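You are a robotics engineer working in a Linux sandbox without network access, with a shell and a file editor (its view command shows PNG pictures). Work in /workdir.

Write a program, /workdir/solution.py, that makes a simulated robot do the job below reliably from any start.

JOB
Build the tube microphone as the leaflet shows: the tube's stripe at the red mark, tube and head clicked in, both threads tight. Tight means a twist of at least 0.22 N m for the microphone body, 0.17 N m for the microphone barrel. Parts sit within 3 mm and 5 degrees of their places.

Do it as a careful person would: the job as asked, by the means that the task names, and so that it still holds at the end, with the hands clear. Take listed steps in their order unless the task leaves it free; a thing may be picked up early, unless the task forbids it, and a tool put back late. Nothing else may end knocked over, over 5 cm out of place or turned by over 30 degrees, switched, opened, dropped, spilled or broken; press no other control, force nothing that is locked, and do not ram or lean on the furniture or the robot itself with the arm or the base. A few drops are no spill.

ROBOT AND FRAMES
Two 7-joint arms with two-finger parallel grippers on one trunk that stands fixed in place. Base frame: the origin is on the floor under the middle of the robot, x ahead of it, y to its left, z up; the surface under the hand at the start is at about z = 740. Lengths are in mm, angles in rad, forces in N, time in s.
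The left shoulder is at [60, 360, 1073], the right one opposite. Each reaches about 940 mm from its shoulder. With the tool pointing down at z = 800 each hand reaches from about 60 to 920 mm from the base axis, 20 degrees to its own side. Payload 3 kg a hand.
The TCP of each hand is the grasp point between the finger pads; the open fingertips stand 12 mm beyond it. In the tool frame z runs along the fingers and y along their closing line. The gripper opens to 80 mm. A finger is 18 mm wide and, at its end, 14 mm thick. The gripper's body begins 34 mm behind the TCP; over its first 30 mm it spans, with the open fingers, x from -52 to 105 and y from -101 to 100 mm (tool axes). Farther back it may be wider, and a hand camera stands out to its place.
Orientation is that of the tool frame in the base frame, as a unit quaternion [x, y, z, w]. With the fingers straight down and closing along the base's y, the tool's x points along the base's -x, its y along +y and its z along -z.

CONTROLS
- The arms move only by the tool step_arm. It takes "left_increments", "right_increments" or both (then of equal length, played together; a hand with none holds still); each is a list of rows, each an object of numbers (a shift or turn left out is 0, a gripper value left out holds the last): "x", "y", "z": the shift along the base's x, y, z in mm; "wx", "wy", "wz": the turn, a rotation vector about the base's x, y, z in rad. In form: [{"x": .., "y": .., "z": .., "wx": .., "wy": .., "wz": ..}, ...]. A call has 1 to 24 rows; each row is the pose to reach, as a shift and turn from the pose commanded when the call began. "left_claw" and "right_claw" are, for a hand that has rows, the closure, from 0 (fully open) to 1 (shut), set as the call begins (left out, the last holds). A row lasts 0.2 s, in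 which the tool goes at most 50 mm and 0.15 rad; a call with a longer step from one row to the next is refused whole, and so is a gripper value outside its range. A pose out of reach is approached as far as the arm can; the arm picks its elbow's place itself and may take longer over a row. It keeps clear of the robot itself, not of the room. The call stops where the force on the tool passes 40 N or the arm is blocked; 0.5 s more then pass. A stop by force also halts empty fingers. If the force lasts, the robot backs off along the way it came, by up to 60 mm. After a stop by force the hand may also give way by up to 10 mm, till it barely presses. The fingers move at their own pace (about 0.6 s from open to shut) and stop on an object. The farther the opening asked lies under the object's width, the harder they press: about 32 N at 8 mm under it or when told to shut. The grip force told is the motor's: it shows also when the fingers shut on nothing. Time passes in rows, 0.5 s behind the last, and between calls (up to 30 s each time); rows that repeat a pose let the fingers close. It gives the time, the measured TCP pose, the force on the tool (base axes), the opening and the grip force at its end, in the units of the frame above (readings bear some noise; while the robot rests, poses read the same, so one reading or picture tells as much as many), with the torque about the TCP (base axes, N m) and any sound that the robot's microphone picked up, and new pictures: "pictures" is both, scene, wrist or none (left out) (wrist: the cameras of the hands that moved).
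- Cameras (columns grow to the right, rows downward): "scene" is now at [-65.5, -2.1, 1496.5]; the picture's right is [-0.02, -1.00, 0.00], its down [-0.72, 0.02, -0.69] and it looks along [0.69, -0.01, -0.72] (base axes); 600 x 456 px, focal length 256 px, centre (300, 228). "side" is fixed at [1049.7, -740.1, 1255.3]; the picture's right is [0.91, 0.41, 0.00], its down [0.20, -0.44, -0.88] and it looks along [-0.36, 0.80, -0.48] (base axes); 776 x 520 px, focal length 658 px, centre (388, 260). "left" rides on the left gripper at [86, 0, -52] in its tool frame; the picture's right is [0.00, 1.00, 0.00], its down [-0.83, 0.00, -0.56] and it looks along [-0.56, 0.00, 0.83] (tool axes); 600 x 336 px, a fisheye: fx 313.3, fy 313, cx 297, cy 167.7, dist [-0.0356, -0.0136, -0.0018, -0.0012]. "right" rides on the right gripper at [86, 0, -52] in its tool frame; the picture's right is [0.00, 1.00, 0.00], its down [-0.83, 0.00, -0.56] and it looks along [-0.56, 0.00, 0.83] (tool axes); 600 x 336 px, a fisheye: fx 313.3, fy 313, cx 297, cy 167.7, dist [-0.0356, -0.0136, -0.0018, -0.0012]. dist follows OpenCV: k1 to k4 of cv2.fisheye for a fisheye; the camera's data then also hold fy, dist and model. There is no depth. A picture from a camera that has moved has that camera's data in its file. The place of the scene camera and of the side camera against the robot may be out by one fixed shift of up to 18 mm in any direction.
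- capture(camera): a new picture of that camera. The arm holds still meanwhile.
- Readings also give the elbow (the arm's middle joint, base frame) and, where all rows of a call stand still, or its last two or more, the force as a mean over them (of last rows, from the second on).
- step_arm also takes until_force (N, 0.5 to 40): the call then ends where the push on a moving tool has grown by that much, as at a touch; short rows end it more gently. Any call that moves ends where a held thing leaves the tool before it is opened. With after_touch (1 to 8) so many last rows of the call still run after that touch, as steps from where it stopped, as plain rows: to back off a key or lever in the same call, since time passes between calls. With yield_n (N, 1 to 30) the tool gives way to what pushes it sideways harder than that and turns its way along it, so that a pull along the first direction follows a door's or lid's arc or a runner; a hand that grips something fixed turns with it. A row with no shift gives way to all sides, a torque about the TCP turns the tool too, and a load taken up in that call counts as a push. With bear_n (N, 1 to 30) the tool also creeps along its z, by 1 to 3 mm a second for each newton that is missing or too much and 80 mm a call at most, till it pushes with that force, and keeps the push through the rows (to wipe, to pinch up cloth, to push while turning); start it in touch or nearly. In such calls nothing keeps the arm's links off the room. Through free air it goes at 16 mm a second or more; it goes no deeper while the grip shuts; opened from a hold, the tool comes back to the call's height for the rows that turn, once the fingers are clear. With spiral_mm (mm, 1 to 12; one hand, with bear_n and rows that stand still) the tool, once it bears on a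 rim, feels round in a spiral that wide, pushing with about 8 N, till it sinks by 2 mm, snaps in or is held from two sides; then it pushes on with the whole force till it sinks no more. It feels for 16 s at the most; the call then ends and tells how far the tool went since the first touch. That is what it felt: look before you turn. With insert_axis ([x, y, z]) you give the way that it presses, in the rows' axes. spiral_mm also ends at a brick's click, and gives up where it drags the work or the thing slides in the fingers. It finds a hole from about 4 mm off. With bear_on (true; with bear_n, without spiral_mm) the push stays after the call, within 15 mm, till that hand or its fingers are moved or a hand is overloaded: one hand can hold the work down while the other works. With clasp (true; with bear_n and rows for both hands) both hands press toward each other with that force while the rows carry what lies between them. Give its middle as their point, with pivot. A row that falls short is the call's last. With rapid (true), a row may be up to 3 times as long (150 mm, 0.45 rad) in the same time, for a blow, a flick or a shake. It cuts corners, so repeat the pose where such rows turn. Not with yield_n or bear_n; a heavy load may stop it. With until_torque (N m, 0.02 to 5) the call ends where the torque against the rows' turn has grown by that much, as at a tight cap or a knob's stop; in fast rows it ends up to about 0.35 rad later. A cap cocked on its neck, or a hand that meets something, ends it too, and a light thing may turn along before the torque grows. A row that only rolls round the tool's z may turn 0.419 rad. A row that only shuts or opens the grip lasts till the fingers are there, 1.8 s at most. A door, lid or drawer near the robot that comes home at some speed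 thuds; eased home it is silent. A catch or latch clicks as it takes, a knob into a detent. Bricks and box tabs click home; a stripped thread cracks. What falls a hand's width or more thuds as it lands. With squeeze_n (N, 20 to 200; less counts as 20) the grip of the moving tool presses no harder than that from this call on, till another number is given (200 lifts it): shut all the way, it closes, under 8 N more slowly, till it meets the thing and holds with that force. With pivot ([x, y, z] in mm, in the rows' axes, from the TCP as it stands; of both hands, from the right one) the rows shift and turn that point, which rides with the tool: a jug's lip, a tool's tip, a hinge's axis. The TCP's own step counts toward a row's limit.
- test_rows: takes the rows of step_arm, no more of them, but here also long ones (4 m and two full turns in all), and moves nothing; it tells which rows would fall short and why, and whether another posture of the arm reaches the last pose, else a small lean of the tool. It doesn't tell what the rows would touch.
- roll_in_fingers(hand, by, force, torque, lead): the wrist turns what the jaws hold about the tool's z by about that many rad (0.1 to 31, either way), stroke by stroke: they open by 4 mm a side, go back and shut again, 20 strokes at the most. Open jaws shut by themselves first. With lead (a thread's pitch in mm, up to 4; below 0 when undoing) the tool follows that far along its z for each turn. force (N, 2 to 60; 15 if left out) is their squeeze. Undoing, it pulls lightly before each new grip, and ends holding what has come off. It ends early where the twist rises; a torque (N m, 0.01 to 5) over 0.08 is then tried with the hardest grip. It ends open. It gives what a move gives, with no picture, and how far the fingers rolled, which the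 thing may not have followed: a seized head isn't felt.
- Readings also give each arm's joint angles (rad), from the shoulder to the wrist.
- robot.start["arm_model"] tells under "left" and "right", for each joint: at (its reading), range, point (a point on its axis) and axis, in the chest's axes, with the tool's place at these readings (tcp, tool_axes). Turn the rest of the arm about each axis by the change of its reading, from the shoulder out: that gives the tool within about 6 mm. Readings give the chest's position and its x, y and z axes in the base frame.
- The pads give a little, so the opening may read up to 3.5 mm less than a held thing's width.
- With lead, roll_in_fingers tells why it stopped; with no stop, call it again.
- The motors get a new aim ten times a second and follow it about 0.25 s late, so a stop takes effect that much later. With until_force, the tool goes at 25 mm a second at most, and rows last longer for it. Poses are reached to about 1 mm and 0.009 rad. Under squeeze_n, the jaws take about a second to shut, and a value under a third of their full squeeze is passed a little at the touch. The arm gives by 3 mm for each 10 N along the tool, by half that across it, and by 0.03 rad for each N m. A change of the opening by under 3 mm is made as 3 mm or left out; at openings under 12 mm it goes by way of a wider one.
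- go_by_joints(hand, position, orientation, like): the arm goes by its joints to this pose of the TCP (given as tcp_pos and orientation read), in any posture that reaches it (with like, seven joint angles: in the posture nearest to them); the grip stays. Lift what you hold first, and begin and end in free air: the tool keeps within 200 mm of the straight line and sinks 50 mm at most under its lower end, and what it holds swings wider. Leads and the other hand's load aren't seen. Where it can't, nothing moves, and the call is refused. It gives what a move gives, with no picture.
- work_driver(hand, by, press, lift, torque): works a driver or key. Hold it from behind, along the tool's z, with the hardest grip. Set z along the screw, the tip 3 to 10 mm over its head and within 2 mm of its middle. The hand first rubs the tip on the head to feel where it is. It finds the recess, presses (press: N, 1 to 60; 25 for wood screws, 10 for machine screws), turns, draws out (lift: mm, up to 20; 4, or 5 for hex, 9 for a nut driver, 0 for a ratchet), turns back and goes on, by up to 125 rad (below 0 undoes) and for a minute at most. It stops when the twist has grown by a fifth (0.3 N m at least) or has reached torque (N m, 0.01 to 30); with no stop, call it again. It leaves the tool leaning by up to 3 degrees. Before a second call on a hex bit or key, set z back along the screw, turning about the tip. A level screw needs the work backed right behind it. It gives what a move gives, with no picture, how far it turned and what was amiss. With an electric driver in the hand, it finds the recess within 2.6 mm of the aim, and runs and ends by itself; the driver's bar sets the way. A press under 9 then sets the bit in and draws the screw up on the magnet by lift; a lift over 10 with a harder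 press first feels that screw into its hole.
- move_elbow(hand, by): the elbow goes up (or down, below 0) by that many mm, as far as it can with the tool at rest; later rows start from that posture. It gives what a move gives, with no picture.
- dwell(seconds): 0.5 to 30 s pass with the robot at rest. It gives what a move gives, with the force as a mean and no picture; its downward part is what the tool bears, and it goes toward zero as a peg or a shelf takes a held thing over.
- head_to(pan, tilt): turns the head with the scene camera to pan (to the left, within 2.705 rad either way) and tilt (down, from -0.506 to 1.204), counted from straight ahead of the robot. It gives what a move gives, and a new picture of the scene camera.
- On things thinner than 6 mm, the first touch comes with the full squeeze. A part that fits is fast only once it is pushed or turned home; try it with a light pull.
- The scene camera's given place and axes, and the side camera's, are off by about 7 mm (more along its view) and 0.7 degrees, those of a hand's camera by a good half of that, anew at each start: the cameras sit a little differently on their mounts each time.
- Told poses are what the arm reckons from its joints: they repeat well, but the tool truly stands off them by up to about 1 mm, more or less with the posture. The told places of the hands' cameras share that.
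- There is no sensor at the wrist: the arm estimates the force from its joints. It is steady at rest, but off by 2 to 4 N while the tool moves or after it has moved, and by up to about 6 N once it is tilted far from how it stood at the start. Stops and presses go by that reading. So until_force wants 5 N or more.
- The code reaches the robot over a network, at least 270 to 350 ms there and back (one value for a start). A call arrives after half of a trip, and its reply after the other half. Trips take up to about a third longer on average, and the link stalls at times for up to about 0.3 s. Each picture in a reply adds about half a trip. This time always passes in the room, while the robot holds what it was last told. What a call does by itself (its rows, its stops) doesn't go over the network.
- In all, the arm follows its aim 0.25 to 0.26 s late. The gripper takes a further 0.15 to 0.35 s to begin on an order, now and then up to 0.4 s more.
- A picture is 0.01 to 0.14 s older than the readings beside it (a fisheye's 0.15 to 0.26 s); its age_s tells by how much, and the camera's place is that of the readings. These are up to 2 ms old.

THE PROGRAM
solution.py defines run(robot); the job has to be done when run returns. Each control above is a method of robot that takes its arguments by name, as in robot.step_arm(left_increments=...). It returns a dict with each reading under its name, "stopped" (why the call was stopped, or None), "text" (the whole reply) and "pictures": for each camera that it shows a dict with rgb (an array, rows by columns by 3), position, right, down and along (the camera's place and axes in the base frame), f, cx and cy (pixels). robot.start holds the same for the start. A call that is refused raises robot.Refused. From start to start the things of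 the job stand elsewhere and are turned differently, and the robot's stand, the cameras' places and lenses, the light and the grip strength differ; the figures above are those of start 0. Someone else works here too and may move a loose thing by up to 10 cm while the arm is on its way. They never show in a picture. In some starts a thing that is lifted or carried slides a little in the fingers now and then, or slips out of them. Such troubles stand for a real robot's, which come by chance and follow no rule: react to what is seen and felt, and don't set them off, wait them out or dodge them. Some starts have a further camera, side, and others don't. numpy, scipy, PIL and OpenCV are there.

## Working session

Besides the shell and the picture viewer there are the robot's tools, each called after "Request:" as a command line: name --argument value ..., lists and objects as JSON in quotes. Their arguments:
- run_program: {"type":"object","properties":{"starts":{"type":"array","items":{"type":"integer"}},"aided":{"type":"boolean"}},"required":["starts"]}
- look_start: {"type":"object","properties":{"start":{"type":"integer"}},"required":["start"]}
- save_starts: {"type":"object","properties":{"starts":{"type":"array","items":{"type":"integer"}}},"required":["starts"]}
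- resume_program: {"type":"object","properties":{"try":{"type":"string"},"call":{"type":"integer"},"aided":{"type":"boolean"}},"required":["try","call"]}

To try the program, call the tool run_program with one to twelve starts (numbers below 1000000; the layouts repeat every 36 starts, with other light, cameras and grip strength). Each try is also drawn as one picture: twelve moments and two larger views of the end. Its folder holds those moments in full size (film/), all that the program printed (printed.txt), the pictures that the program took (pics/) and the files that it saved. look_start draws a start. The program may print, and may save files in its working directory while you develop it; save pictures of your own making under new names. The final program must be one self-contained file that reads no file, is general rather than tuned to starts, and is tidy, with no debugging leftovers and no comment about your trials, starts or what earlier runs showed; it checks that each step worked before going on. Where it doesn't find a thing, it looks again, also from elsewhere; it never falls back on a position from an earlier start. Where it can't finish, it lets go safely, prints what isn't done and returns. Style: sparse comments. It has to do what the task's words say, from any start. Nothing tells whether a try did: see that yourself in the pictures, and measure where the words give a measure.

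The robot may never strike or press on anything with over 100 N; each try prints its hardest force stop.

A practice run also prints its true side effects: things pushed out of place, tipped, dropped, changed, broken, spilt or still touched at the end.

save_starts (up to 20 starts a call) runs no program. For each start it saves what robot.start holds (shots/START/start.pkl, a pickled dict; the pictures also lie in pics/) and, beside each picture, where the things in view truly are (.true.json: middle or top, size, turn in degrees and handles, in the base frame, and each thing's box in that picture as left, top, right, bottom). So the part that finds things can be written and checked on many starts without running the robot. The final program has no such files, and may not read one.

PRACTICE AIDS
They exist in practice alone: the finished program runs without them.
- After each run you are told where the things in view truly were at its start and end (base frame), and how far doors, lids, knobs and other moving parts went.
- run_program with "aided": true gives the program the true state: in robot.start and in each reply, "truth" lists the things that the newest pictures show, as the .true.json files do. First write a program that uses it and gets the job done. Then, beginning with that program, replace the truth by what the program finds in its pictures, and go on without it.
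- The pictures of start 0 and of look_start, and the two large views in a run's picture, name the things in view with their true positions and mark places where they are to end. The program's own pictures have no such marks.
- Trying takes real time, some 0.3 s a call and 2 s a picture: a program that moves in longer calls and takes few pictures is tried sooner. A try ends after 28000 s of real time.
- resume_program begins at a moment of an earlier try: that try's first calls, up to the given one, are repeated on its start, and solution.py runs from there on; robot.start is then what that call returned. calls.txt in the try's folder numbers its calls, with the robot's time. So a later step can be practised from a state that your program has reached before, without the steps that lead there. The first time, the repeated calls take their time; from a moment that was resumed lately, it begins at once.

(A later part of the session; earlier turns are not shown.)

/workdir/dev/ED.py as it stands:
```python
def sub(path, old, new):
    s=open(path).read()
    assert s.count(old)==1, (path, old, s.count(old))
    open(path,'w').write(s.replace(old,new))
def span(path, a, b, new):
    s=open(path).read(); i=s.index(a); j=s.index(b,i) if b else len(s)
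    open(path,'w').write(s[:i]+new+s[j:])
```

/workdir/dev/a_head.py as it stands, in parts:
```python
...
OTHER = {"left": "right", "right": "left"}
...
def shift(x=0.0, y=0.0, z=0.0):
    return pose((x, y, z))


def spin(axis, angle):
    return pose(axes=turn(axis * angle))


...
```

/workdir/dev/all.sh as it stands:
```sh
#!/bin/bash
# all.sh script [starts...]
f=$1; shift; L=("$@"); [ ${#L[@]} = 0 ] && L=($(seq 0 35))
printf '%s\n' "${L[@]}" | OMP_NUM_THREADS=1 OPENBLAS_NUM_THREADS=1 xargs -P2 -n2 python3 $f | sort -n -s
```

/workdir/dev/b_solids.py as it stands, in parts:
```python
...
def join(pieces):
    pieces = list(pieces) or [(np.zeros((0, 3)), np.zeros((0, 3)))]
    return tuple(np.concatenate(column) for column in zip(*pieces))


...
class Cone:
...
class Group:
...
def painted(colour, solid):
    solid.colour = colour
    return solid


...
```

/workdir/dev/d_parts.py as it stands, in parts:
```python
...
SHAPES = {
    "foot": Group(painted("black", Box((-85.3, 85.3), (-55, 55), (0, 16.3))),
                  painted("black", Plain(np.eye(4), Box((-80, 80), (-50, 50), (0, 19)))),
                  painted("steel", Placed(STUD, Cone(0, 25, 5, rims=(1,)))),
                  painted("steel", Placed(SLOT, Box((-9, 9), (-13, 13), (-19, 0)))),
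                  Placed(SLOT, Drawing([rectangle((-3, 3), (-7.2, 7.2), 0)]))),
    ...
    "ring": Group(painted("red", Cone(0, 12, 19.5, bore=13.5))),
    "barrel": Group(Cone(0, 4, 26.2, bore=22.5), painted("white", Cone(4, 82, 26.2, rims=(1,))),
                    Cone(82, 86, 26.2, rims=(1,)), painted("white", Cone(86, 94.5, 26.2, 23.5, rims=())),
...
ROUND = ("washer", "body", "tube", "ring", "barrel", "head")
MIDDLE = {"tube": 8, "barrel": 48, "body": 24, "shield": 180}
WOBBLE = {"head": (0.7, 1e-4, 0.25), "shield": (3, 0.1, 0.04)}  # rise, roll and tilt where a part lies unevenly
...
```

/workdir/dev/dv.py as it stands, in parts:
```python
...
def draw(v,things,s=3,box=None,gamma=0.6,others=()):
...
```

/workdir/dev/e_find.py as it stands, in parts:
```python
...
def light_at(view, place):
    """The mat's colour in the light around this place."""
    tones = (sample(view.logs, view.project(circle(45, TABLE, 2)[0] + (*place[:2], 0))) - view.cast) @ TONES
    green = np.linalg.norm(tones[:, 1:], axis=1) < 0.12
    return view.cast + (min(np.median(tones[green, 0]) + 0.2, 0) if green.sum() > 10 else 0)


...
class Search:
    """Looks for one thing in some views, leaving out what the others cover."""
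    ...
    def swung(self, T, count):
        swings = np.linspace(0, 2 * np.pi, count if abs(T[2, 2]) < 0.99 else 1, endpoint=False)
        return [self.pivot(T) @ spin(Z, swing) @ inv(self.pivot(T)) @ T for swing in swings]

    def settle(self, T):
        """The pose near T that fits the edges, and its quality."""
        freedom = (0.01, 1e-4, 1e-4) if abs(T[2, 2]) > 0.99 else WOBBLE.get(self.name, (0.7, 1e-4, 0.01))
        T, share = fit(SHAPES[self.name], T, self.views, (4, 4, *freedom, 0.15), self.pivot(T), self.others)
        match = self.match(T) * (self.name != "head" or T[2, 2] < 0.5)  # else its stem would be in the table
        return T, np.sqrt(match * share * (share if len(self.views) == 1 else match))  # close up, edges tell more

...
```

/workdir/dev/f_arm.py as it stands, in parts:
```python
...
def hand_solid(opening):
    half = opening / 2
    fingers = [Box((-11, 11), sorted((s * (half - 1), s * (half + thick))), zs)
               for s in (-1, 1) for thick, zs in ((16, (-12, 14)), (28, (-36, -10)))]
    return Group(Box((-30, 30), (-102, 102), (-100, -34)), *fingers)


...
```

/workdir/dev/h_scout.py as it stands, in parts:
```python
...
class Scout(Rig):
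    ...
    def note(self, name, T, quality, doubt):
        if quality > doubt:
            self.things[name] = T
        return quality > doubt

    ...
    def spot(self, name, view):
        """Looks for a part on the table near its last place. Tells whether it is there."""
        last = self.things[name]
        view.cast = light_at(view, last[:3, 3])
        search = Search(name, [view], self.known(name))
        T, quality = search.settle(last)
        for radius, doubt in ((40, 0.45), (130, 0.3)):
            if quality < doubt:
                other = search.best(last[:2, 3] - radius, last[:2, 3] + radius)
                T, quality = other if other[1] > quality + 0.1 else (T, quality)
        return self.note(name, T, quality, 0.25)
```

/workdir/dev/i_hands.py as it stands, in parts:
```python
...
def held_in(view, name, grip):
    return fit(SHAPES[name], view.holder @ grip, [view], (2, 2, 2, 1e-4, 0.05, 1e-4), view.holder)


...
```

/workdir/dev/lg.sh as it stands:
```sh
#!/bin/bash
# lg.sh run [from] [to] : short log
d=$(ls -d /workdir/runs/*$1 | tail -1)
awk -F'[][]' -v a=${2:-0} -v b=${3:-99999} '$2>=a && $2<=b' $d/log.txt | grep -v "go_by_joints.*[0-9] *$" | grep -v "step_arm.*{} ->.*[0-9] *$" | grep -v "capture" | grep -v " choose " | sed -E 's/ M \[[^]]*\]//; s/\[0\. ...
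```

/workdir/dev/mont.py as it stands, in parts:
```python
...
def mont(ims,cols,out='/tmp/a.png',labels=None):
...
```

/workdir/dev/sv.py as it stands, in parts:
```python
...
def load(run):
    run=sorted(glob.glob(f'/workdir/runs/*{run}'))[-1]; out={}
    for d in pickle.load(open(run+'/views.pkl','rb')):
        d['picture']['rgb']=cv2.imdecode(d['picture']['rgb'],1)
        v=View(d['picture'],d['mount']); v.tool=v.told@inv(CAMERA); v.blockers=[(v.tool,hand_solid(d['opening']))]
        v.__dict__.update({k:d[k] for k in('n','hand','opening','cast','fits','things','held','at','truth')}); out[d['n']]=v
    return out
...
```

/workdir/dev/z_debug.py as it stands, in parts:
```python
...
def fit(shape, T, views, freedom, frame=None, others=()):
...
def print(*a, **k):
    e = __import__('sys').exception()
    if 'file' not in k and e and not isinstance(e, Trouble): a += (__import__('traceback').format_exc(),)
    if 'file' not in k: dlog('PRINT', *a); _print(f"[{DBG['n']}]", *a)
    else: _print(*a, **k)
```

```bash
cd /workdir/dev; cat > Tflip.py <<'EOF'
exec(open('/workdir/dev/sv.py').read().split("if __name__")[0])
FL={'barrel':(86,96,104),'tube':(30,44),'body':(26,48)}
for run in sys.argv[1:]:
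    V=load(run); out=[]
    for n,v in V.items():
        for name in ('barrel',):
            f=[f for f in v.fits if f[0]==name and f[4]=='settle']
            if f and abs(f[-1][1][2,2])<0.3:
                v.cast=light_at(v,f[0][1][:3,3])
                S=Search(name,[v],[(T,SHAPES[k]) for k,T in v.things.items() if k!=name])
                T,q=max((S.settle(x[1]) for x in (f[0],max(f,key=lambda x:x[2]))),key=second)
                sh=lambda T:fit(SHAPES[name],T,[v],(0.3,0.3,.3,1e-4,1e-4,1e-4),others=S.others)[1]
                r=[S.settle(T@shift(z=h)@spin(X,np.pi)) for h in FL[name]]
                out.append(f"{n} spot {name} q {q:.2f} s {sh(T):.2f} flips "+' '.join(f'{b:.2f}/{sh(a):.2f}' for a,b in r)+(' <<<<' if max(b for a,b in r)>q-0.03 else ''))
        f=[f for f in v.fits if f[4]=='held_in']
        holder=OTHER[v.hand]
        if f and holder in v.held and v.held[holder][0]=='barrel':
            name,grip=v.held[holder]
            v.holder=v.at[holder]; v.blockers.append((v.holder,hand_solid(52)))
            s0=held_in(v,name,grip)[1]; r=[held_in(v,name,grip@shift(z=h)@spin(X,np.pi))[1] for h in (86,92,98,104)]
            out.append(f"{n} held {'end' if grip[2,2]<-.7 else 'side'} s {s0:.2f} flips {np.array(r)}"+(' <<<<' if max(r)>s0-0.03 else ''))
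    print(*[run+' '+o for o in out],sep='\n',flush=True)
EOF
time ./all.sh Tflip.py $(ls ../runs | grep -E "^04[013]_") > /tmp/flip.txt; grep -c . /tmp/flip.txt; grep spot /tmp/flip.txt | head -110
```

```text
164
040_start219 304 spot barrel q 0.47 s 0.77 flips 0.43/0.71 0.43/0.72 0.35/0.58
040_start219 307 spot barrel q 0.33 s 0.67 flips 0.30/0.63 0.33/0.65 0.20/0.42 <<<<
040_start216 266 spot barrel q 0.67 s 0.80 flips 0.56/0.69 0.47/0.57 0.34/0.40
040_start216 269 spot barrel q 0.39 s 0.67 flips 0.34/0.61 0.40/0.62 0.24/0.46 <<<<
040_start217 244 spot barrel q 0.59 s 0.78 flips 0.52/0.68 0.52/0.69 0.24/0.33
040_start217 247 spot barrel q 0.36 s 0.63 flips 0.33/0.59 0.30/0.50 0.20/0.39 <<<<
040_start220 236 spot barrel q 0.34 s 0.70 flips 0.27/0.58 0.27/0.57 0.16/0.35
040_start220 238 spot barrel q 0.57 s 0.75 flips 0.51/0.67 0.53/0.67 0.25/0.36
040_start220 241 spot barrel q 0.47 s 0.71 flips 0.45/0.69 0.45/0.69 0.25/0.41 <<<<
040_start225 313 spot barrel q 0.69 s 0.79 flips 0.60/0.69 0.48/0.57 0.24/0.29
040_start225 316 spot barrel q 0.52 s 0.72 flips 0.49/0.70 0.49/0.70 0.24/0.43
040_start236 285 spot barrel q 0.48 s 0.67 flips 0.48/0.65 0.48/0.67 0.30/0.39 <<<<
040_start236 288 spot barrel q 0.43 s 0.69 flips 0.44/0.68 0.38/0.57 0.25/0.41 <<<<
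040_start231 421 spot barrel q 0.56 s 0.75 flips 0.49/0.68 0.51/0.68 0.39/0.54
040_start231 424 spot barrel q 0.36 s 0.60 flips 0.35/0.61 0.35/0.61 0.13/0.30 <<<<
040_start246 571 spot barrel q 0.61 s 0.72 flips 0.51/0.62 0.51/0.62 0.32/0.41
040_start246 574 spot barrel q 0.49 s 0.71 flips 0.44/0.64 0.37/0.56 0.24/0.40
040_start242 235 spot barrel q 0.70 s 0.79 flips 0.50/0.59 0.45/0.55 0.40/0.51
040_start242 238 spot barrel q 0.42 s 0.72 flips 0.31/0.56 0.29/0.54 0.23/0.41
040_start242 258 spot barrel q 0.64 s 0.76 flips 0.54/0.66 0.54/0.66 0.23/0.31
040_start242 261 spot barrel q 0.44 s 0.65 flips 0.41/0.62 0.28/0.43 0.27/0.44 <<<<
041_start254 298 spot barrel q 0.73 s 0.88 flips 0.56/0.71 0.47/0.59 0.30/0.40
041_start254 301 spot barrel q 0.47 s 0.73 flips 0.47/0.70 0.37/0.56 0.30/0.48 <<<<
041_start258 188 spot barrel q 0.58 s 0.70 flips 0.56/0.64 0.54/0.64 0.43/0.55 <<<<
041_start258 191 spot barrel q 0.50 s 0.70 flips 0.48/0.63 0.48/0.64 0.22/0.37 <<<<
041_start257 196 spot barrel q 0.62 s 0.78 flips 0.55/0.70 0.55/0.70 0.35/0.49
041_start257 199 spot barrel q 0.40 s 0.70 flips 0.41/0.65 0.42/0.65 0.21/0.37 <<<<
041_start259 238 spot barrel q 0.57 s 0.76 flips 0.52/0.70 0.45/0.60 0.45/0.60
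041_start259 241 spot barrel q 0.41 s 0.73 flips 0.39/0.68 0.39/0.68 0.23/0.41 <<<<
041_start260 196 spot barrel q 0.60 s 0.73 flips 0.53/0.65 0.41/0.49 0.31/0.39
041_start260 199 spot barrel q 0.50 s 0.74 flips 0.46/0.62 0.37/0.52 0.23/0.41
041_start263 195 spot barrel q 0.60 s 0.73 flips 0.55/0.67 0.56/0.68 0.29/0.34
041_start263 198 spot barrel q 0.49 s 0.73 flips 0.47/0.68 0.34/0.53 0.27/0.42 <<<<
041_start262 217 spot barrel q 0.67 s 0.78 flips 0.59/0.69 0.51/0.59 0.51/0.58
041_start262 220 spot barrel q 0.40 s 0.64 flips 0.39/0.62 0.30/0.45 0.20/0.35 <<<<
041_start265 191 spot barrel q 0.56 s 0.83 flips 0.50/0.75 0.51/0.74 0.41/0.58
041_start265 194 spot barrel q 0.39 s 0.68 flips 0.38/0.70 0.32/0.55 0.24/0.43 <<<<
041_start266 253 spot barrel q 0.64 s 0.77 flips 0.55/0.66 0.44/0.54 0.31/0.37
041_start266 256 spot barrel q 0.49 s 0.71 flips 0.47/0.64 0.27/0.40 0.25/0.42 <<<<
041_start270 249 spot barrel q 0.64 s 0.73 flips 0.61/0.72 0.61/0.72 0.54/0.65 <<<<
041_start270 252 spot barrel q 0.33 s 0.61 flips 0.41/0.68 0.40/0.70 0.29/0.50 <<<<
041_start275 202 spot barrel q 0.64 s 0.77 flips 0.59/0.69 0.59/0.70 0.37/0.42
041_start275 205 spot barrel q 0.47 s 0.68 flips 0.53/0.67 0.41/0.55 0.26/0.40 <<<<
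043_start232 256 spot barrel q 0.43 s 0.68 flips 0.41/0.68 0.39/0.67 0.29/0.51 <<<<
043_start232 263 spot barrel q 0.34 s 0.60 flips 0.48/0.82 0.49/0.84 0.17/0.33 <<<<
043_start232 266 spot barrel q 0.28 s 0.52 flips 0.40/0.70 0.42/0.70 0.20/0.37 <<<<
043_start248 382 spot barrel q 0.71 s 0.80 flips 0.57/0.69 0.47/0.58 0.27/0.33
043_start248 385 spot barrel q 0.46 s 0.65 flips 0.47/0.63 0.39/0.52 0.27/0.40 <<<<
043_start240 454 spot barrel q 0.60 s 0.82 flips 0.46/0.64 0.39/0.54 0.24/0.35
043_start240 457 spot barrel q 0.46 s 0.76 flips 0.40/0.69 0.25/0.46 0.24/0.45
043_start268 257 spot barrel q 0.60 s 0.79 flips 0.45/0.63 0.37/0.51 0.26/0.36
043_start268 260 spot barrel q 0.48 s 0.75 flips 0.41/0.67 0.35/0.56 0.23/0.49
043_start276 274 spot barrel q 0.67 s 0.93 flips 0.48/0.74 0.47/0.70 0.29/0.42
043_start276 277 spot barrel q 0.71 s 0.90 flips 0.45/0.63 0.45/0.63 0.35/0.46
043_start276 297 spot barrel q 0.59 s 0.80 flips 0.45/0.65 0.37/0.53 0.26/0.36
043_start276 300 spot barrel q 0.45 s 0.70 flips 0.42/0.68 0.34/0.54 0.22/0.39 <<<<
043_start279 237 spot barrel q 0.52 s 0.67 flips 0.47/0.62 0.39/0.51 0.36/0.47
043_start279 240 spot barrel q 0.38 s 0.62 flips 0.34/0.58 0.31/0.54 0.23/0.43
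043_start277 204 spot barrel q 0.56 s 0.79 flips 0.50/0.72 0.40/0.57 0.41/0.57
043_start277 207 spot barrel q 0.42 s 0.71 flips 0.41/0.69 0.42/0.69 0.24/0.44 <<<<
043_start280 228 spot barrel q 0.56 s 0.75 flips 0.49/0.64 0.43/0.57 0.31/0.43
043_start280 231 spot barrel q 0.40 s 0.70 flips 0.36/0.63 0.37/0.63 0.18/0.34
043_start286 243 spot barrel q 0.67 s 0.78 flips 0.58/0.70 0.58/0.69 0.48/0.60
043_start286 246 spot barrel q 0.47 s 0.68 flips 0.49/0.68 0.29/0.43 0.29/0.44 <<<<
043_start283 222 spot barrel q 0.69 s 0.82 flips 0.72/0.87 0.72/0.87 0.29/0.35 <<<<
043_start283 225 spot barrel q 0.57 s 0.71 flips 0.64/0.80 0.64/0.81 0.26/0.32 <<<<
043_start283 240 spot barrel q 0.56 s 0.73 flips 0.46/0.62 0.38/0.52 0.25/0.36
043_start283 243 spot barrel q 0.44 s 0.71 flips 0.37/0.61 0.34/0.62 0.24/0.43
043_start284 334 spot barrel q 0.71 s 0.83 flips 0.60/0.73 0.49/0.60 0.29/0.37
043_start284 337 spot barrel q 0.48 s 0.66 flips 0.44/0.65 0.37/0.53 0.30/0.45
real	2m7.344s
user	3m54.700s
sys	0m7.762s
```

```bash
cd /workdir/dev; grep held /tmp/flip.txt | awk '{print}' | cut -c1-100; W=200 ./lg.sh 043_start283 215 245 | grep -v " fit "; python3 sv.py r043_start283 c2 s1.2 222 225 240 243
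```

```text
040_start219 323 held side s 0.67 flips [0.46 0.44 0.35 0.26]
040_start219 325 held side s 0.65 flips [0.47 0.44 0.29 0.23]
040_start219 334 held end s 0.73 flips [0.65 0.51 0.39 0.45]
040_start216 284 held side s 0.72 flips [0.57 0.51 0.37 0.34]
040_start216 286 held side s 0.65 flips [0.48 0.48 0.35 0.32]
040_start216 295 held end s 0.73 flips [0.59 0.53 0.44 0.48]
040_start217 264 held side s 0.50 flips [0.42 0.39 0.36 0.27]
040_start217 266 held side s 0.58 flips [0.4  0.38 0.33 0.28]
040_start217 275 held end s 0.63 flips [0.54 0.46 0.4  0.37]
040_start220 257 held side s 0.61 flips [0.46 0.44 0.45 0.38]
040_start220 259 held side s 0.64 flips [0.46 0.43 0.36 0.34]
040_start220 268 held end s 0.66 flips [0.55 0.45 0.41 0.35]
040_start225 334 held side s 0.60 flips [0.53 0.58 0.46 0.4 ] <<<<
040_start225 336 held side s 0.69 flips [0.55 0.55 0.31 0.3 ]
040_start225 345 held end s 0.76 flips [0.62 0.5  0.46 0.4 ]
040_start236 304 held side s 0.66 flips [0.47 0.49 0.44 0.36]
040_start236 306 held side s 0.64 flips [0.5  0.49 0.4  0.35]
040_start236 315 held end s 0.69 flips [0.56 0.41 0.24 0.31]
040_start231 440 held side s 0.70 flips [0.52 0.48 0.37 0.39]
040_start231 442 held side s 0.65 flips [0.48 0.45 0.43 0.31]
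040_start231 451 held end s 0.74 flips [0.62 0.62 0.41 0.37]
040_start246 589 held side s 0.61 flips [0.46 0.49 0.41 0.34]
040_start246 591 held side s 0.61 flips [0.46 0.44 0.42 0.28]
040_start246 600 held end s 0.65 flips [0.51 0.48 0.45 0.35]
040_start242 279 held side s 0.71 flips [0.54 0.54 0.45 0.41]
040_start242 281 held side s 0.73 flips [0.52 0.52 0.38 0.36]
040_start242 290 held end s 0.57 flips [0.47 0.48 0.39 0.34]
041_start254 317 held side s 0.71 flips [0.51 0.55 0.39 0.34]
041_start254 319 held side s 0.63 flips [0.48 0.47 0.37 0.29]
041_start254 328 held end s 0.71 flips [0.65 0.51 0.53 0.42]
041_start258 206 held side s 0.72 flips [0.52 0.58 0.4  0.39]
041_start258 208 held side s 0.67 flips [0.45 0.45 0.35 0.31]
041_start258 217 held end s 0.64 flips [0.61 0.59 0.37 0.33]
041_start257 217 held side s 0.64 flips [0.5  0.46 0.39 0.33]
041_start257 219 held side s 0.61 flips [0.42 0.46 0.39 0.3 ]
041_start257 228 held end s 0.64 flips [0.5  0.5  0.35 0.35]
041_start259 255 held side s 0.69 flips [0.53 0.51 0.5  0.43]
041_start259 257 held side s 0.57 flips [0.46 0.42 0.39 0.33]
041_start259 266 held end s 0.67 flips [0.62 0.55 0.41 0.4 ]
041_start260 214 held side s 0.58 flips [0.54 0.53 0.43 0.39]
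041_start260 216 held side s 0.60 flips [0.49 0.55 0.39 0.3 ]
041_start260 225 held end s 0.59 flips [0.49 0.47 0.36 0.34]
041_start263 215 held side s 0.67 flips [0.5  0.52 0.43 0.37]
041_start263 217 held side s 0.64 flips [0.48 0.46 0.43 0.3 ]
041_start263 226 held end s 0.66 flips [0.55 0.43 0.45 0.42]
041_start262 235 held side s 0.69 flips [0.49 0.47 0.39 0.31]
041_start262 237 held side s 0.60 flips [0.38 0.42 0.36 0.34]
041_start262 246 held end s 0.65 flips [0.6  0.52 0.36 0.35]
041_start265 210 held side s 0.73 flips [0.54 0.49 0.44 0.29]
041_start265 212 held side s 0.67 flips [0.46 0.49 0.44 0.37]
041_start265 221 held end s 0.72 flips [0.63 0.53 0.42 0.4 ]
041_start266 273 held side s 0.63 flips [0.47 0.52 0.43 0.35]
041_start266 275 held side s 0.68 flips [0.53 0.51 0.36 0.29]
041_start266 284 held end s 0.62 flips [0.5  0.49 0.36 0.41]
041_start270 267 held side s 0.60 flips [0.44 0.47 0.4  0.28]
041_start270 269 held side s 0.63 flips [0.47 0.5  0.37 0.36]
041_start270 278 held end s 0.66 flips [0.6  0.52 0.4  0.36]
041_start275 222 held side s 0.71 flips [0.49 0.52 0.43 0.35]
041_start275 224 held side s 0.68 flips [0.49 0.51 0.44 0.33]
041_start275 233 held end s 0.70 flips [0.6  0.51 0.21 0.33]
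043_start232 278 held side s 0.58 flips [0.74 0.72 0.51 0.41] <<<<
043_start232 280 held side s 0.56 flips [0.65 0.66 0.45 0.26] <<<<
043_start232 289 held end s 0.45 flips [0.72 0.38 0.35 0.35] <<<<
043_start232 308 held end s 0.50 flips [0.75 0.49 0.33 0.36] <<<<
043_start248 401 held side s 0.61 flips [0.46 0.41 0.39 0.34]
043_start248 403 held side s 0.61 flips [0.47 0.42 0.37 0.31]
043_start248 412 held end s 0.69 flips [0.59 0.54 0.39 0.39]
043_start240 473 held side s 0.66 flips [0.51 0.44 0.36 0.32]
043_start240 475 held side s 0.64 flips [0.45 0.46 0.38 0.34]
043_start240 484 held end s 0.75 flips [0.59 0.53 0.46 0.44]
043_start268 275 held side s 0.71 flips [0.55 0.45 0.38 0.42]
043_start268 277 held side s 0.62 flips [0.46 0.45 0.33 0.34]
043_start268 286 held end s 0.75 flips [0.62 0.56 0.43 0.38]
043_start276 314 held side s 0.61 flips [0.47 0.52 0.45 0.3 ]
043_start276 316 held side s 0.65 flips [0.5  0.51 0.36 0.35]
043_start276 325 held end s 0.70 flips [0.61 0.49 0.3  0.31]
043_start279 255 held side s 0.76 flips [0.56 0.54 0.43 0.38]
043_start279 257 held side s 0.69 flips [0.51 0.48 0.38 0.31]
043_start279 266 held end s 0.53 flips [0.46 0.34 0.3  0.28]
043_start277 224 held side s 0.71 flips [0.54 0.46 0.46 0.36]
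043_start277 226 held side s 0.70 flips [0.53 0.48 0.4  0.36]
043_start277 235 held end s 0.65 flips [0.57 0.51 0.35 0.37]
043_start280 244 held side s 0.66 flips [0.51 0.48 0.47 0.32]
043_start280 246 held side s 0.68 flips [0.46 0.46 0.37 0.33]
043_start280 255 held end s 0.64 flips [0.56 0.39 0.37 0.3 ]
043_start286 261 held side s 0.62 flips [0.47 0.49 0.4  0.33]
043_start286 263 held side s 0.64 flips [0.47 0.46 0.36 0.31]
043_start286 272 held end s 0.72 flips [0.65 0.53 0.45 0.4 ]
043_start283 259 held side s 0.64 flips [0.5  0.44 0.44 0.32]
043_start283 261 held side s 0.66 flips [0.47 0.48 0.35 0.36]
043_start283 270 held end s 0.61 flips [0.52 0.45 0.39 0.42]
043_start284 354 held side s 0.60 flips [0.46 0.45 0.38 0.31]
043_start284 356 held side s 0.60 flips [0.43 0.46 0.38 0.33]
043_start284 365 held end s 0.79 flips [0.61 0.6  0.43 0.44]
[215] t535 step_arm right [ 0.01 -0.05 -22. 0. 0. 0. ] {'until_force': 10} -> [570.4 69.7 862.7] F [-0.6 1.4 1.6] w 30.6 0.1 stopped in row 8 (right hand): felt; 
[217] t538 step_arm right {'right_claw': 0.0} -> [569.9 68.2 910.6] F [2.4 1.5 0.6] w 80.0 0.1 
[218] sight_work [572.41 38.02 739.85] hd -87 tilt 0 TRUE foot [572.0, 38.0, 762.0] yaw -87.0 tilt 0 z [740.0, 785.0]
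[218] stands_at ring 5.4 TRUE ring [571.0, 68.0, 844.0] yaw 50.0 tilt 0 z [838.0, 850.0]
[218] DONE ring True TRUE ring [571.0, 68.0, 844.0] yaw 50.0 tilt 0 z [838.0, 850.0]
[218] CHECKPOINT barrel
[219] t543 step_arm right {'right_claw': 0.15} -> [569.9 68.2 910.6] F [2.3 1.5 0.5] w 67.8 0.0 
[222] spot barrel True [ 694.02 -373.87 767.04] hd 87 tilt 90
[225] spot barrel True [ 693.91 -373.52 767.03] hd 87 tilt 90
[229] t558 step_arm right [ -0.02 -0.34 -25. 0. 0. 0. ] {'until_force': 12} -> [ 697.2 -302.1 769.9] F [0.5 3.2 1.1] w 67.8 0.1 
[230] t560 step_arm right {'right_claw': 0.5} -> [ 697.2 -302.2 769.9] F [0.4 2.9 1.1] w 50.7 37.0 
[232] check_load right barrel at [-3.43 -0.1 71.77] z [-1. -0. -0.01] TRUE barrel [696.0, -321.0, 790.0] yaw -99.0 tilt 90 z [764.0, 816.0]
[235] t571 step_arm right [ 0.25 -0.44 -68.6 -0. 0. -0. ] {'until_force': 6} -> [707.9 35.9 769.8] F [ 0.8 1.1 -1.7] w 50.7 36.6 stopped in row 20 (right hand): felt; 
[236] t573 step_arm right {'right_claw': 0.17} -> [707.9 36. 770. ] F [1.3 0.8 0.6] w 66.9 0.1 
[237] put_down right 
[238] t576 step_arm right {'right_claw': 0.15} -> [707.5 35.6 830.1] F [0.5 0.8 0.3] w 66.9 0.0 
[240] spot barrel True [769.59 0.81 766.73] hd 150 tilt 90
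[243] best barrel q 0.18 [713.89 33.3 767.92] hd -30 tilt 90
[243] spot barrel True [769.96 0.71 767.66] hd 150 tilt 90
```

View /tmp/a.png

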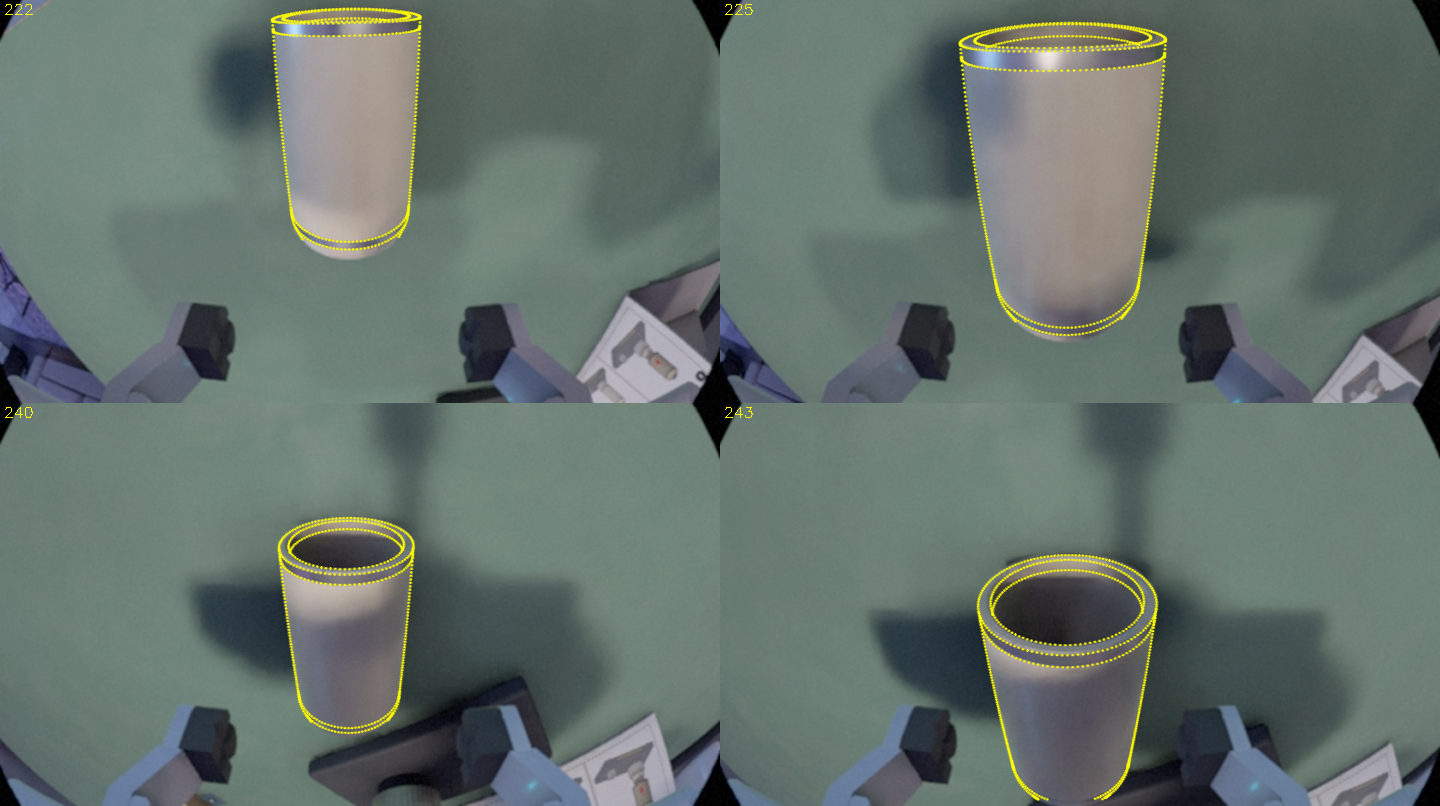

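```bash
cd /workdir/dev; mkdir -p old4; cp [a-z]_*.py old4/; python3 - <<'EOF'
from ED import *
sub('d_parts.py','''Group(Cone(0, 4, 26.2, bore=22.5), painted("white", Cone(4, 82, 26.2, rims=(1,))),''','''Group(Cone(0, 4, 26.2, bore=22.5, rims=(0,)), painted("white", Cone(4, 82, 26.2)),''')
EOF
time ./all.sh Tflip.py $(ls ../runs | grep -E "^04[013]_") > /tmp/flip2.txt; grep "<<<<" /tmp/flip2.txt; python3 - <<'EOF'
import re,numpy as np
d={'spot':[],'side':[],'end':[]}
for l in open('/tmp/flip2.txt'):
    if '232' in l.split()[0] if l.strip() else True: continue
    if 'spot' in l:
        s=float(re.search(r' s (\S+)',l)[1]); f=max(map(float,re.findall(r'/(\S+)',l))); d['spot'].append((s,f-s))
    else:
        s=float(re.search(r' s (\S+)',l)[1]); f=max(map(float,re.search(r'\[(.*)\]',l)[1].split())); d[l.split()[3]].append((s,f-s))
for k,v in d.items(): v=np.array(v); print(k,len(v),np.percentile(v,[0,10,50,90,100],axis=0).T.round(2))
EOF
```

```text
040_start216 269 spot barrel q 0.41 s 0.70 flips 0.34/0.61 0.40/0.62 0.24/0.45 <<<<
040_start225 334 held side s 0.60 flips [0.64 0.66 0.51 0.46] <<<<
040_start236 288 spot barrel q 0.47 s 0.79 flips 0.44/0.68 0.41/0.61 0.25/0.43 <<<<
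041_start257 199 spot barrel q 0.42 s 0.78 flips 0.42/0.64 0.42/0.65 0.21/0.37 <<<<
041_start260 214 held side s 0.58 flips [0.58 0.59 0.53 0.41] <<<<
041_start260 216 held side s 0.60 flips [0.55 0.59 0.44 0.31] <<<<
041_start270 252 spot barrel q 0.36 s 0.67 flips 0.41/0.68 0.31/0.53 0.29/0.51 <<<<
043_start232 256 spot barrel q 0.43 s 0.68 flips 0.47/0.78 0.43/0.74 0.33/0.58 <<<<
043_start232 263 spot barrel q 0.37 s 0.66 flips 0.49/0.83 0.48/0.83 0.17/0.34 <<<<
043_start232 266 spot barrel q 0.31 s 0.57 flips 0.41/0.71 0.42/0.70 0.21/0.37 <<<<
043_start232 278 held side s 0.58 flips [0.79 0.82 0.65 0.44] <<<<
043_start232 280 held side s 0.56 flips [0.72 0.73 0.5  0.27] <<<<
043_start232 289 held end s 0.49 flips [0.72 0.38 0.35 0.35] <<<<
043_start232 308 held end s 0.55 flips [0.75 0.49 0.33 0.36] <<<<
043_start286 246 spot barrel q 0.53 s 0.76 flips 0.50/0.68 0.37/0.54 0.29/0.43 <<<<
043_start283 222 spot barrel q 0.70 s 0.85 flips 0.72/0.87 0.72/0.87 0.30/0.37 <<<<
043_start283 225 spot barrel q 0.61 s 0.76 flips 0.64/0.80 0.64/0.81 0.26/0.33 <<<<
spot 67 [[ 0.66  0.72  0.79  0.86  0.93]
 [-0.26 -0.18 -0.13 -0.07  0.05]]
side 60 [[ 0.5   0.6   0.65  0.71  0.76]
 [-0.17 -0.14 -0.11 -0.06  0.06]]
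end 30 [[ 0.55  0.64  0.72  0.81  0.84]
 [-0.23 -0.2  -0.15 -0.09 -0.07]]
real	2m1.415s
user	3m43.644s
sys	0m7.884s
```

```bash
cd /workdir/dev; python3 - <<'EOF'
from ED import *
sub('d_parts.py','"barrel": 48, "body": 24','"barrel": 44, "body": 24')
sub('h_scout.py','''                T, quality = other if other[1] > quality + 0.1 else (T, quality)
        return self.note(name, T, quality, 0.25)''','''                T, quality = other if other[1] > quality + 0.1 else (T, quality)
        if name == "barrel":  # its two ends look much alike
            other = search.settle(search.swung(T, 2)[-1])
            T, quality = other if other[1] > quality + 0.08 else (T, quality)
        return self.note(name, T, quality, 0.25)''')
EOF
cat ../runs/*043_start240/printed.txt ../runs/*043_start248/printed.txt; grep -E "swing_in|PRINT|check_load . *.*tube|hand_over|put_down" ../runs/*043_start248/log.txt | cut -c1-200 | head -50
```

```text
[227] Trouble with the tube: the tube has swung in the fingers.
[237] Trouble with the tube: the tube has swung in the fingers.
[364] Trouble with the ring: the ring doesn't sit in its place.
[407] Trouble with the ring: the ring doesn't sit in its place.
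[624] The microphone is built.
[624] calls 624 real 2406
[75] Trouble with the washer: the foot isn't where it was.
[240] Trouble with the tube: the tube has swung in the fingers.
[252] Trouble with the tube: the tube has swung in the fingers.
[262] Trouble with the tube: the tube has swung in the fingers.
[554] The microphone is built.
[554] calls 554 real 1656
[75] PRINT Trouble with the washer: the foot isn't where it was.
[125]    put_down right 
[193]    check_load left tube at [-0.16  1.7  21.8 ] z [0.03 0.99 0.1 ] TRUE tube [436.0, 218.0, 780.0] yaw 53.0 tilt 96 z [757.0, 803.0]
[205]    put_down left 
[235]    check_load right tube at [1.71 0.06 8.34] z [-1.  0.  0.] TRUE tube [690.0, -13.0, 848.0] yaw -74.0 tilt 45 z [809.0, 887.0]
[240]    swing_in tube 0.4
[240] PRINT Trouble with the tube: the tube has swung in the fingers.
[248]    check_load right tube at [0.58 0.11 8.01] z [-0.92  0.    0.39] TRUE tube [690.0, -16.0, 849.0] yaw -78.0 tilt 22 z [808.0, 890.0]
[252]    swing_in tube 0.4
[252] PRINT Trouble with the tube: the tube has swung in the fingers.
[258]    check_load right tube at [0.58 0.11 8.01] z [-0.7   0.    0.72] TRUE tube [630.0, -22.0, 890.0] yaw -79.0 tilt 1 z [854.0, 927.0]
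[262]    swing_in tube -0.8
[262] PRINT Trouble with the tube: the tube has swung in the fingers.
[280]    check_load right tube at [ 1.28 -0.01  7.96] z [-1.  0.  0.] TRUE tube [411.0, -525.0, 1131.0] yaw -113.0 tilt 90 z [1111.0, 1150.0]
[287]    put_down right 
[303]    check_load right tube at [1.5  0.02 7.94] z [-1.  0.  0.] TRUE tube [624.0, -211.0, 848.0] yaw -102.0 tilt 45 z [809.0, 887.0]
[314]    hand_over right 
[315]    check_load left tube at [-1.96 -0.1  36.57] z [-0.  0. -1.] TRUE tube [624.0, -212.0, 848.0] yaw -103.0 tilt 45 z [809.0, 887.0]
[338]    check_load left tube at [ 0.1   0.98 39.82] z [ 0.02  0.   -1.  ] TRUE tube [740.0, 30.0, 885.0] yaw -108.0 tilt 0 z [849.0, 921.0]
[340]    check_load left tube at [ 0.13  1.01 39.91] z [ 0.02  0.   -1.  ] TRUE tube [741.0, 31.0, 869.0] yaw -108.0 tilt 0 z [833.0, 906.0]
[342]    check_load left tube at [ 0.21  1.35 39.56] z [ 0.02  0.   -1.  ] TRUE tube [741.0, 30.0, 863.0] yaw -108.0 tilt 0 z [826.0, 899.0]
[409]    hand_over right 
[466]    put_down left 
[499]    hand_over right 
[554] PRINT The microphone is built.
[554] PRINT calls 554 real 1656
```

```bash
cd /workdir/dev; W=200 ./lg.sh 043_start248 235 240; W=200 ./lg.sh 043_start240 220 237 | grep -v "held_in 0.[0-3]"; python3 - <<'EOF'
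exec(open('/workdir/dev/sv.py').read().split("if __name__")[0])
ims=[]
for run,ns in (('043_start248',(238,240)),('043_start240',(227,237))):
    V=load(run)
    for n in ns:
        if n not in V: print('no',n,[k for k in V if abs(k-n)<6]); continue
        v=V[n]; holder=OTHER[v.hand]; name,grip=v.held[holder]; v.holder=v.at[holder]; v.blockers.append((v.holder,hand_solid(33)))
        r=[held_in(v,name,spin(Y,s)@grip) for s in (0,0.4)]
        print(run,n,[round(x[1],2) for x in r])
        for T,s in r: ims.append(draw(v,[(T,SHAPES[name])],3,200))
mont(ims,4)
EOF
```

```text
[235] fit tube check_load 0.62 at [689.92 -29.33 833.63] moved [ 0.34 -0.06 -1.71] [-0. 0. -0.]
[235] check_load right tube at [1.71 0.06 8.34] z [-1. 0. 0.] TRUE tube [690.0, -13.0, 848.0] yaw -74.0 tilt 45 z [809.0, 887.0]
[240] fit tube held_in 0.55 at [690.47 -28.77 833.38] moved [-0.22 -0.55 0.57] [ 0. -0.64 0. ]
[240] fit tube held_in 0.51 at [690.72 -23.43 834.35] moved [-2.28 -0.81 -4.14] [ 0. -0.96 0. ]
[240] fit tube held_in 0.44 at [688.72 -24.76 832.68] moved [-1.25 1.19 -2.6 ] [ 0. -0.69 -0. ]
[240] fit tube held_in 0.42 at [688.54 -25.25 829.55] moved [0.5 1.36 0.76] [-0. 0.75 0. ]
[240] fit tube held_in 0.54 at [688.71 -26.65 830.67] moved [0.19 1.2 0.61] [-0. 0.82 -0. ]
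[240] fit tube held_in 0.33 at [689.82 -28.63 832.86] moved [-0.12 0.09 -0.65] [-0. -0.88 -0. ]
[240] fit tube held_in 0.55 at [690.47 -28.77 833.38] moved [-0.22 -0.55 0.57] [ 0. -0.64 0. ]
[240] fit tube held_in 0.47 at [689.85 -29.28 833.72] moved [0.41 0.07 1.59] [-0. 1.32 -0. ]
[240] fit tube held_in 0.84 at [689.88 -29.75 834.85] moved [0.77 0.04 1.95] [0. 0.55 0. ]
[240] fit tube held_in 0.44 at [692.33 -31.09 840.04] moved [-0.86 -2.4 -1.37] [ 0. -0.5 0. ]
[240] fit tube held_in 0.45 at [692.62 -30.77 841.25] moved [-0.62 -2.68 -0.95] [ 0. -1.26 0. ]
[240] fit tube held_in 0.43 at [690.93 -30.86 844.77] moved [-1.52 -0.99 -2.72] [-0. -0.64 -0. ]
[240] swing_in tube 0.4
[240] PRINT Trouble with the tube: the tube has swung in the fingers.
[221] t632 step_arm left {'left_claw': 0.46} -> [ 399.7 520. 1130.1] F [0.6 1.4 0.5] w 43.2 0.0 
[222] fit tube check_load 0.65 at [630.42 -26.49 832.01] moved [-0.26 0.13 1.32] [-0. -0. 0.]
[222] check_load right tube at [-6.29 -0.13 8.68] z [-0.99 -0. -0.15] TRUE tube [631.0, -11.0, 846.0] yaw -126.0 tilt 45 z [805.0, 887.0]
[227] fit tube held_in 0.52 at [630.74 -26.05 831.51] moved [-0.06 -0.32 0.66] [-0. 0.29 -0. ]
[227] fit tube held_in 0.45 at [629.55 -16.61 834.84] moved [0.22 0.91 0.61] [ 0. -0.13 0. ]
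[227] fit tube held_in 0.41 at [630.05 -19.35 829.33] moved [1.43 0.39 3.39] [-0. 2.25 -0. ]
[227] fit tube held_in 0.46 at [629.88 -24.02 832.34] moved [-0.53 0.55 -0.16] [ 0. -0.85 -0. ]
[227] fit tube held_in 0.52 at [630.74 -26.05 831.51] moved [-0.06 -0.32 0.66] [-0. 0.29 -0. ]
[227] fit tube held_in 0.40 at [629.55 -27.69 831.38] moved [0. 0.86 1.46] [0. 0.48 0. ]
[227] fit tube held_in 0.98 at [629.53 -29.62 831.19] moved [0.69 0.88 2.38] [ 0. -0.28 -0. ]
[227] fit tube held_in 0.50 at [629.1 -32.57 837.42] moved [-1.23 1.3 -2.33] [-0. -0.69 0. ]
[227] fit tube held_in 0.47 at [631.62 -33.73 838.61] moved [-1.17 -1.22 -1.84] [ 0. -1. -0.]
[227] fit tube held_in 0.53 at [629.38 -34.25 839.06] moved [-0.75 1.02 -0.39] [-0. -0.27 -0. ]
[227] swing_in tube 0.4
[227] PRINT Trouble with the tube: the tube has swung in the fingers.
[233] fit tube check_load 0.60 at [ 643.89 -224.64 834.7 ] moved [-1.44 -0.14 -1.5 ] [ 0. -0. -0.]
[233] check_load right tube at [-4.48 0.01 7.66] z [-0.97 -0. 0.25] TRUE tube [637.0, -213.0, 852.0] yaw -90.0 tilt 22 z [811.0, 894.0]
[237] fit tube held_in 0.51 at [ 642.01 -224.97 833.15] moved [1.02 1.82 1.32] [-0. 0.11 -0. ]
[237] fit tube held_in 0.48 at [ 639.84 -218.09 839.41] moved [-2. 0.42 -1.82] [-0. -0.87 -0. ]
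[237] fit tube held_in 0.54 at [ 639.76 -219.64 830.71] moved [3.06 1.25 3.12] [0. 2.85 0. ]
[237] fit tube held_in 0.77 at [ 641.25 -221.83 831.21] moved [2.73 0.99 1.86] [0. 2.25 0. ]
[237] fit tube held_in 0.42 at [ 642.25 -223.3 833.1 ] moved [1.03 0.81 0.87] [-0. -1.08 -0. ]
[237] fit tube held_in 0.51 at [ 642.01 -224.97 833.15] moved [1.02 1.82 1.32] [-0. 0.11 -0. ]
[237] fit tube held_in 0.69 at [ 644.21 -226.86 833.62] moved [1.72 0.78 2.25] [-0. 0.2 -0. ]
[237] fit tube held_in 0.67 at [ 645.37 -229.39 839.12] moved [-1.22 0.96 -1.2 ] [-0. 0.45 0. ]
[237] swing_in tube -0.4
[237] PRINT Trouble with the tube: the tube has swung in the fingers.
no 238 [235, 240]
043_start248 240 [np.float64(0.59), np.float64(0.75)]
043_start240 227 [np.float64(0.53), np.float64(0.98)]
043_start240 237 [np.float64(0.53), np.float64(0.65)]
```

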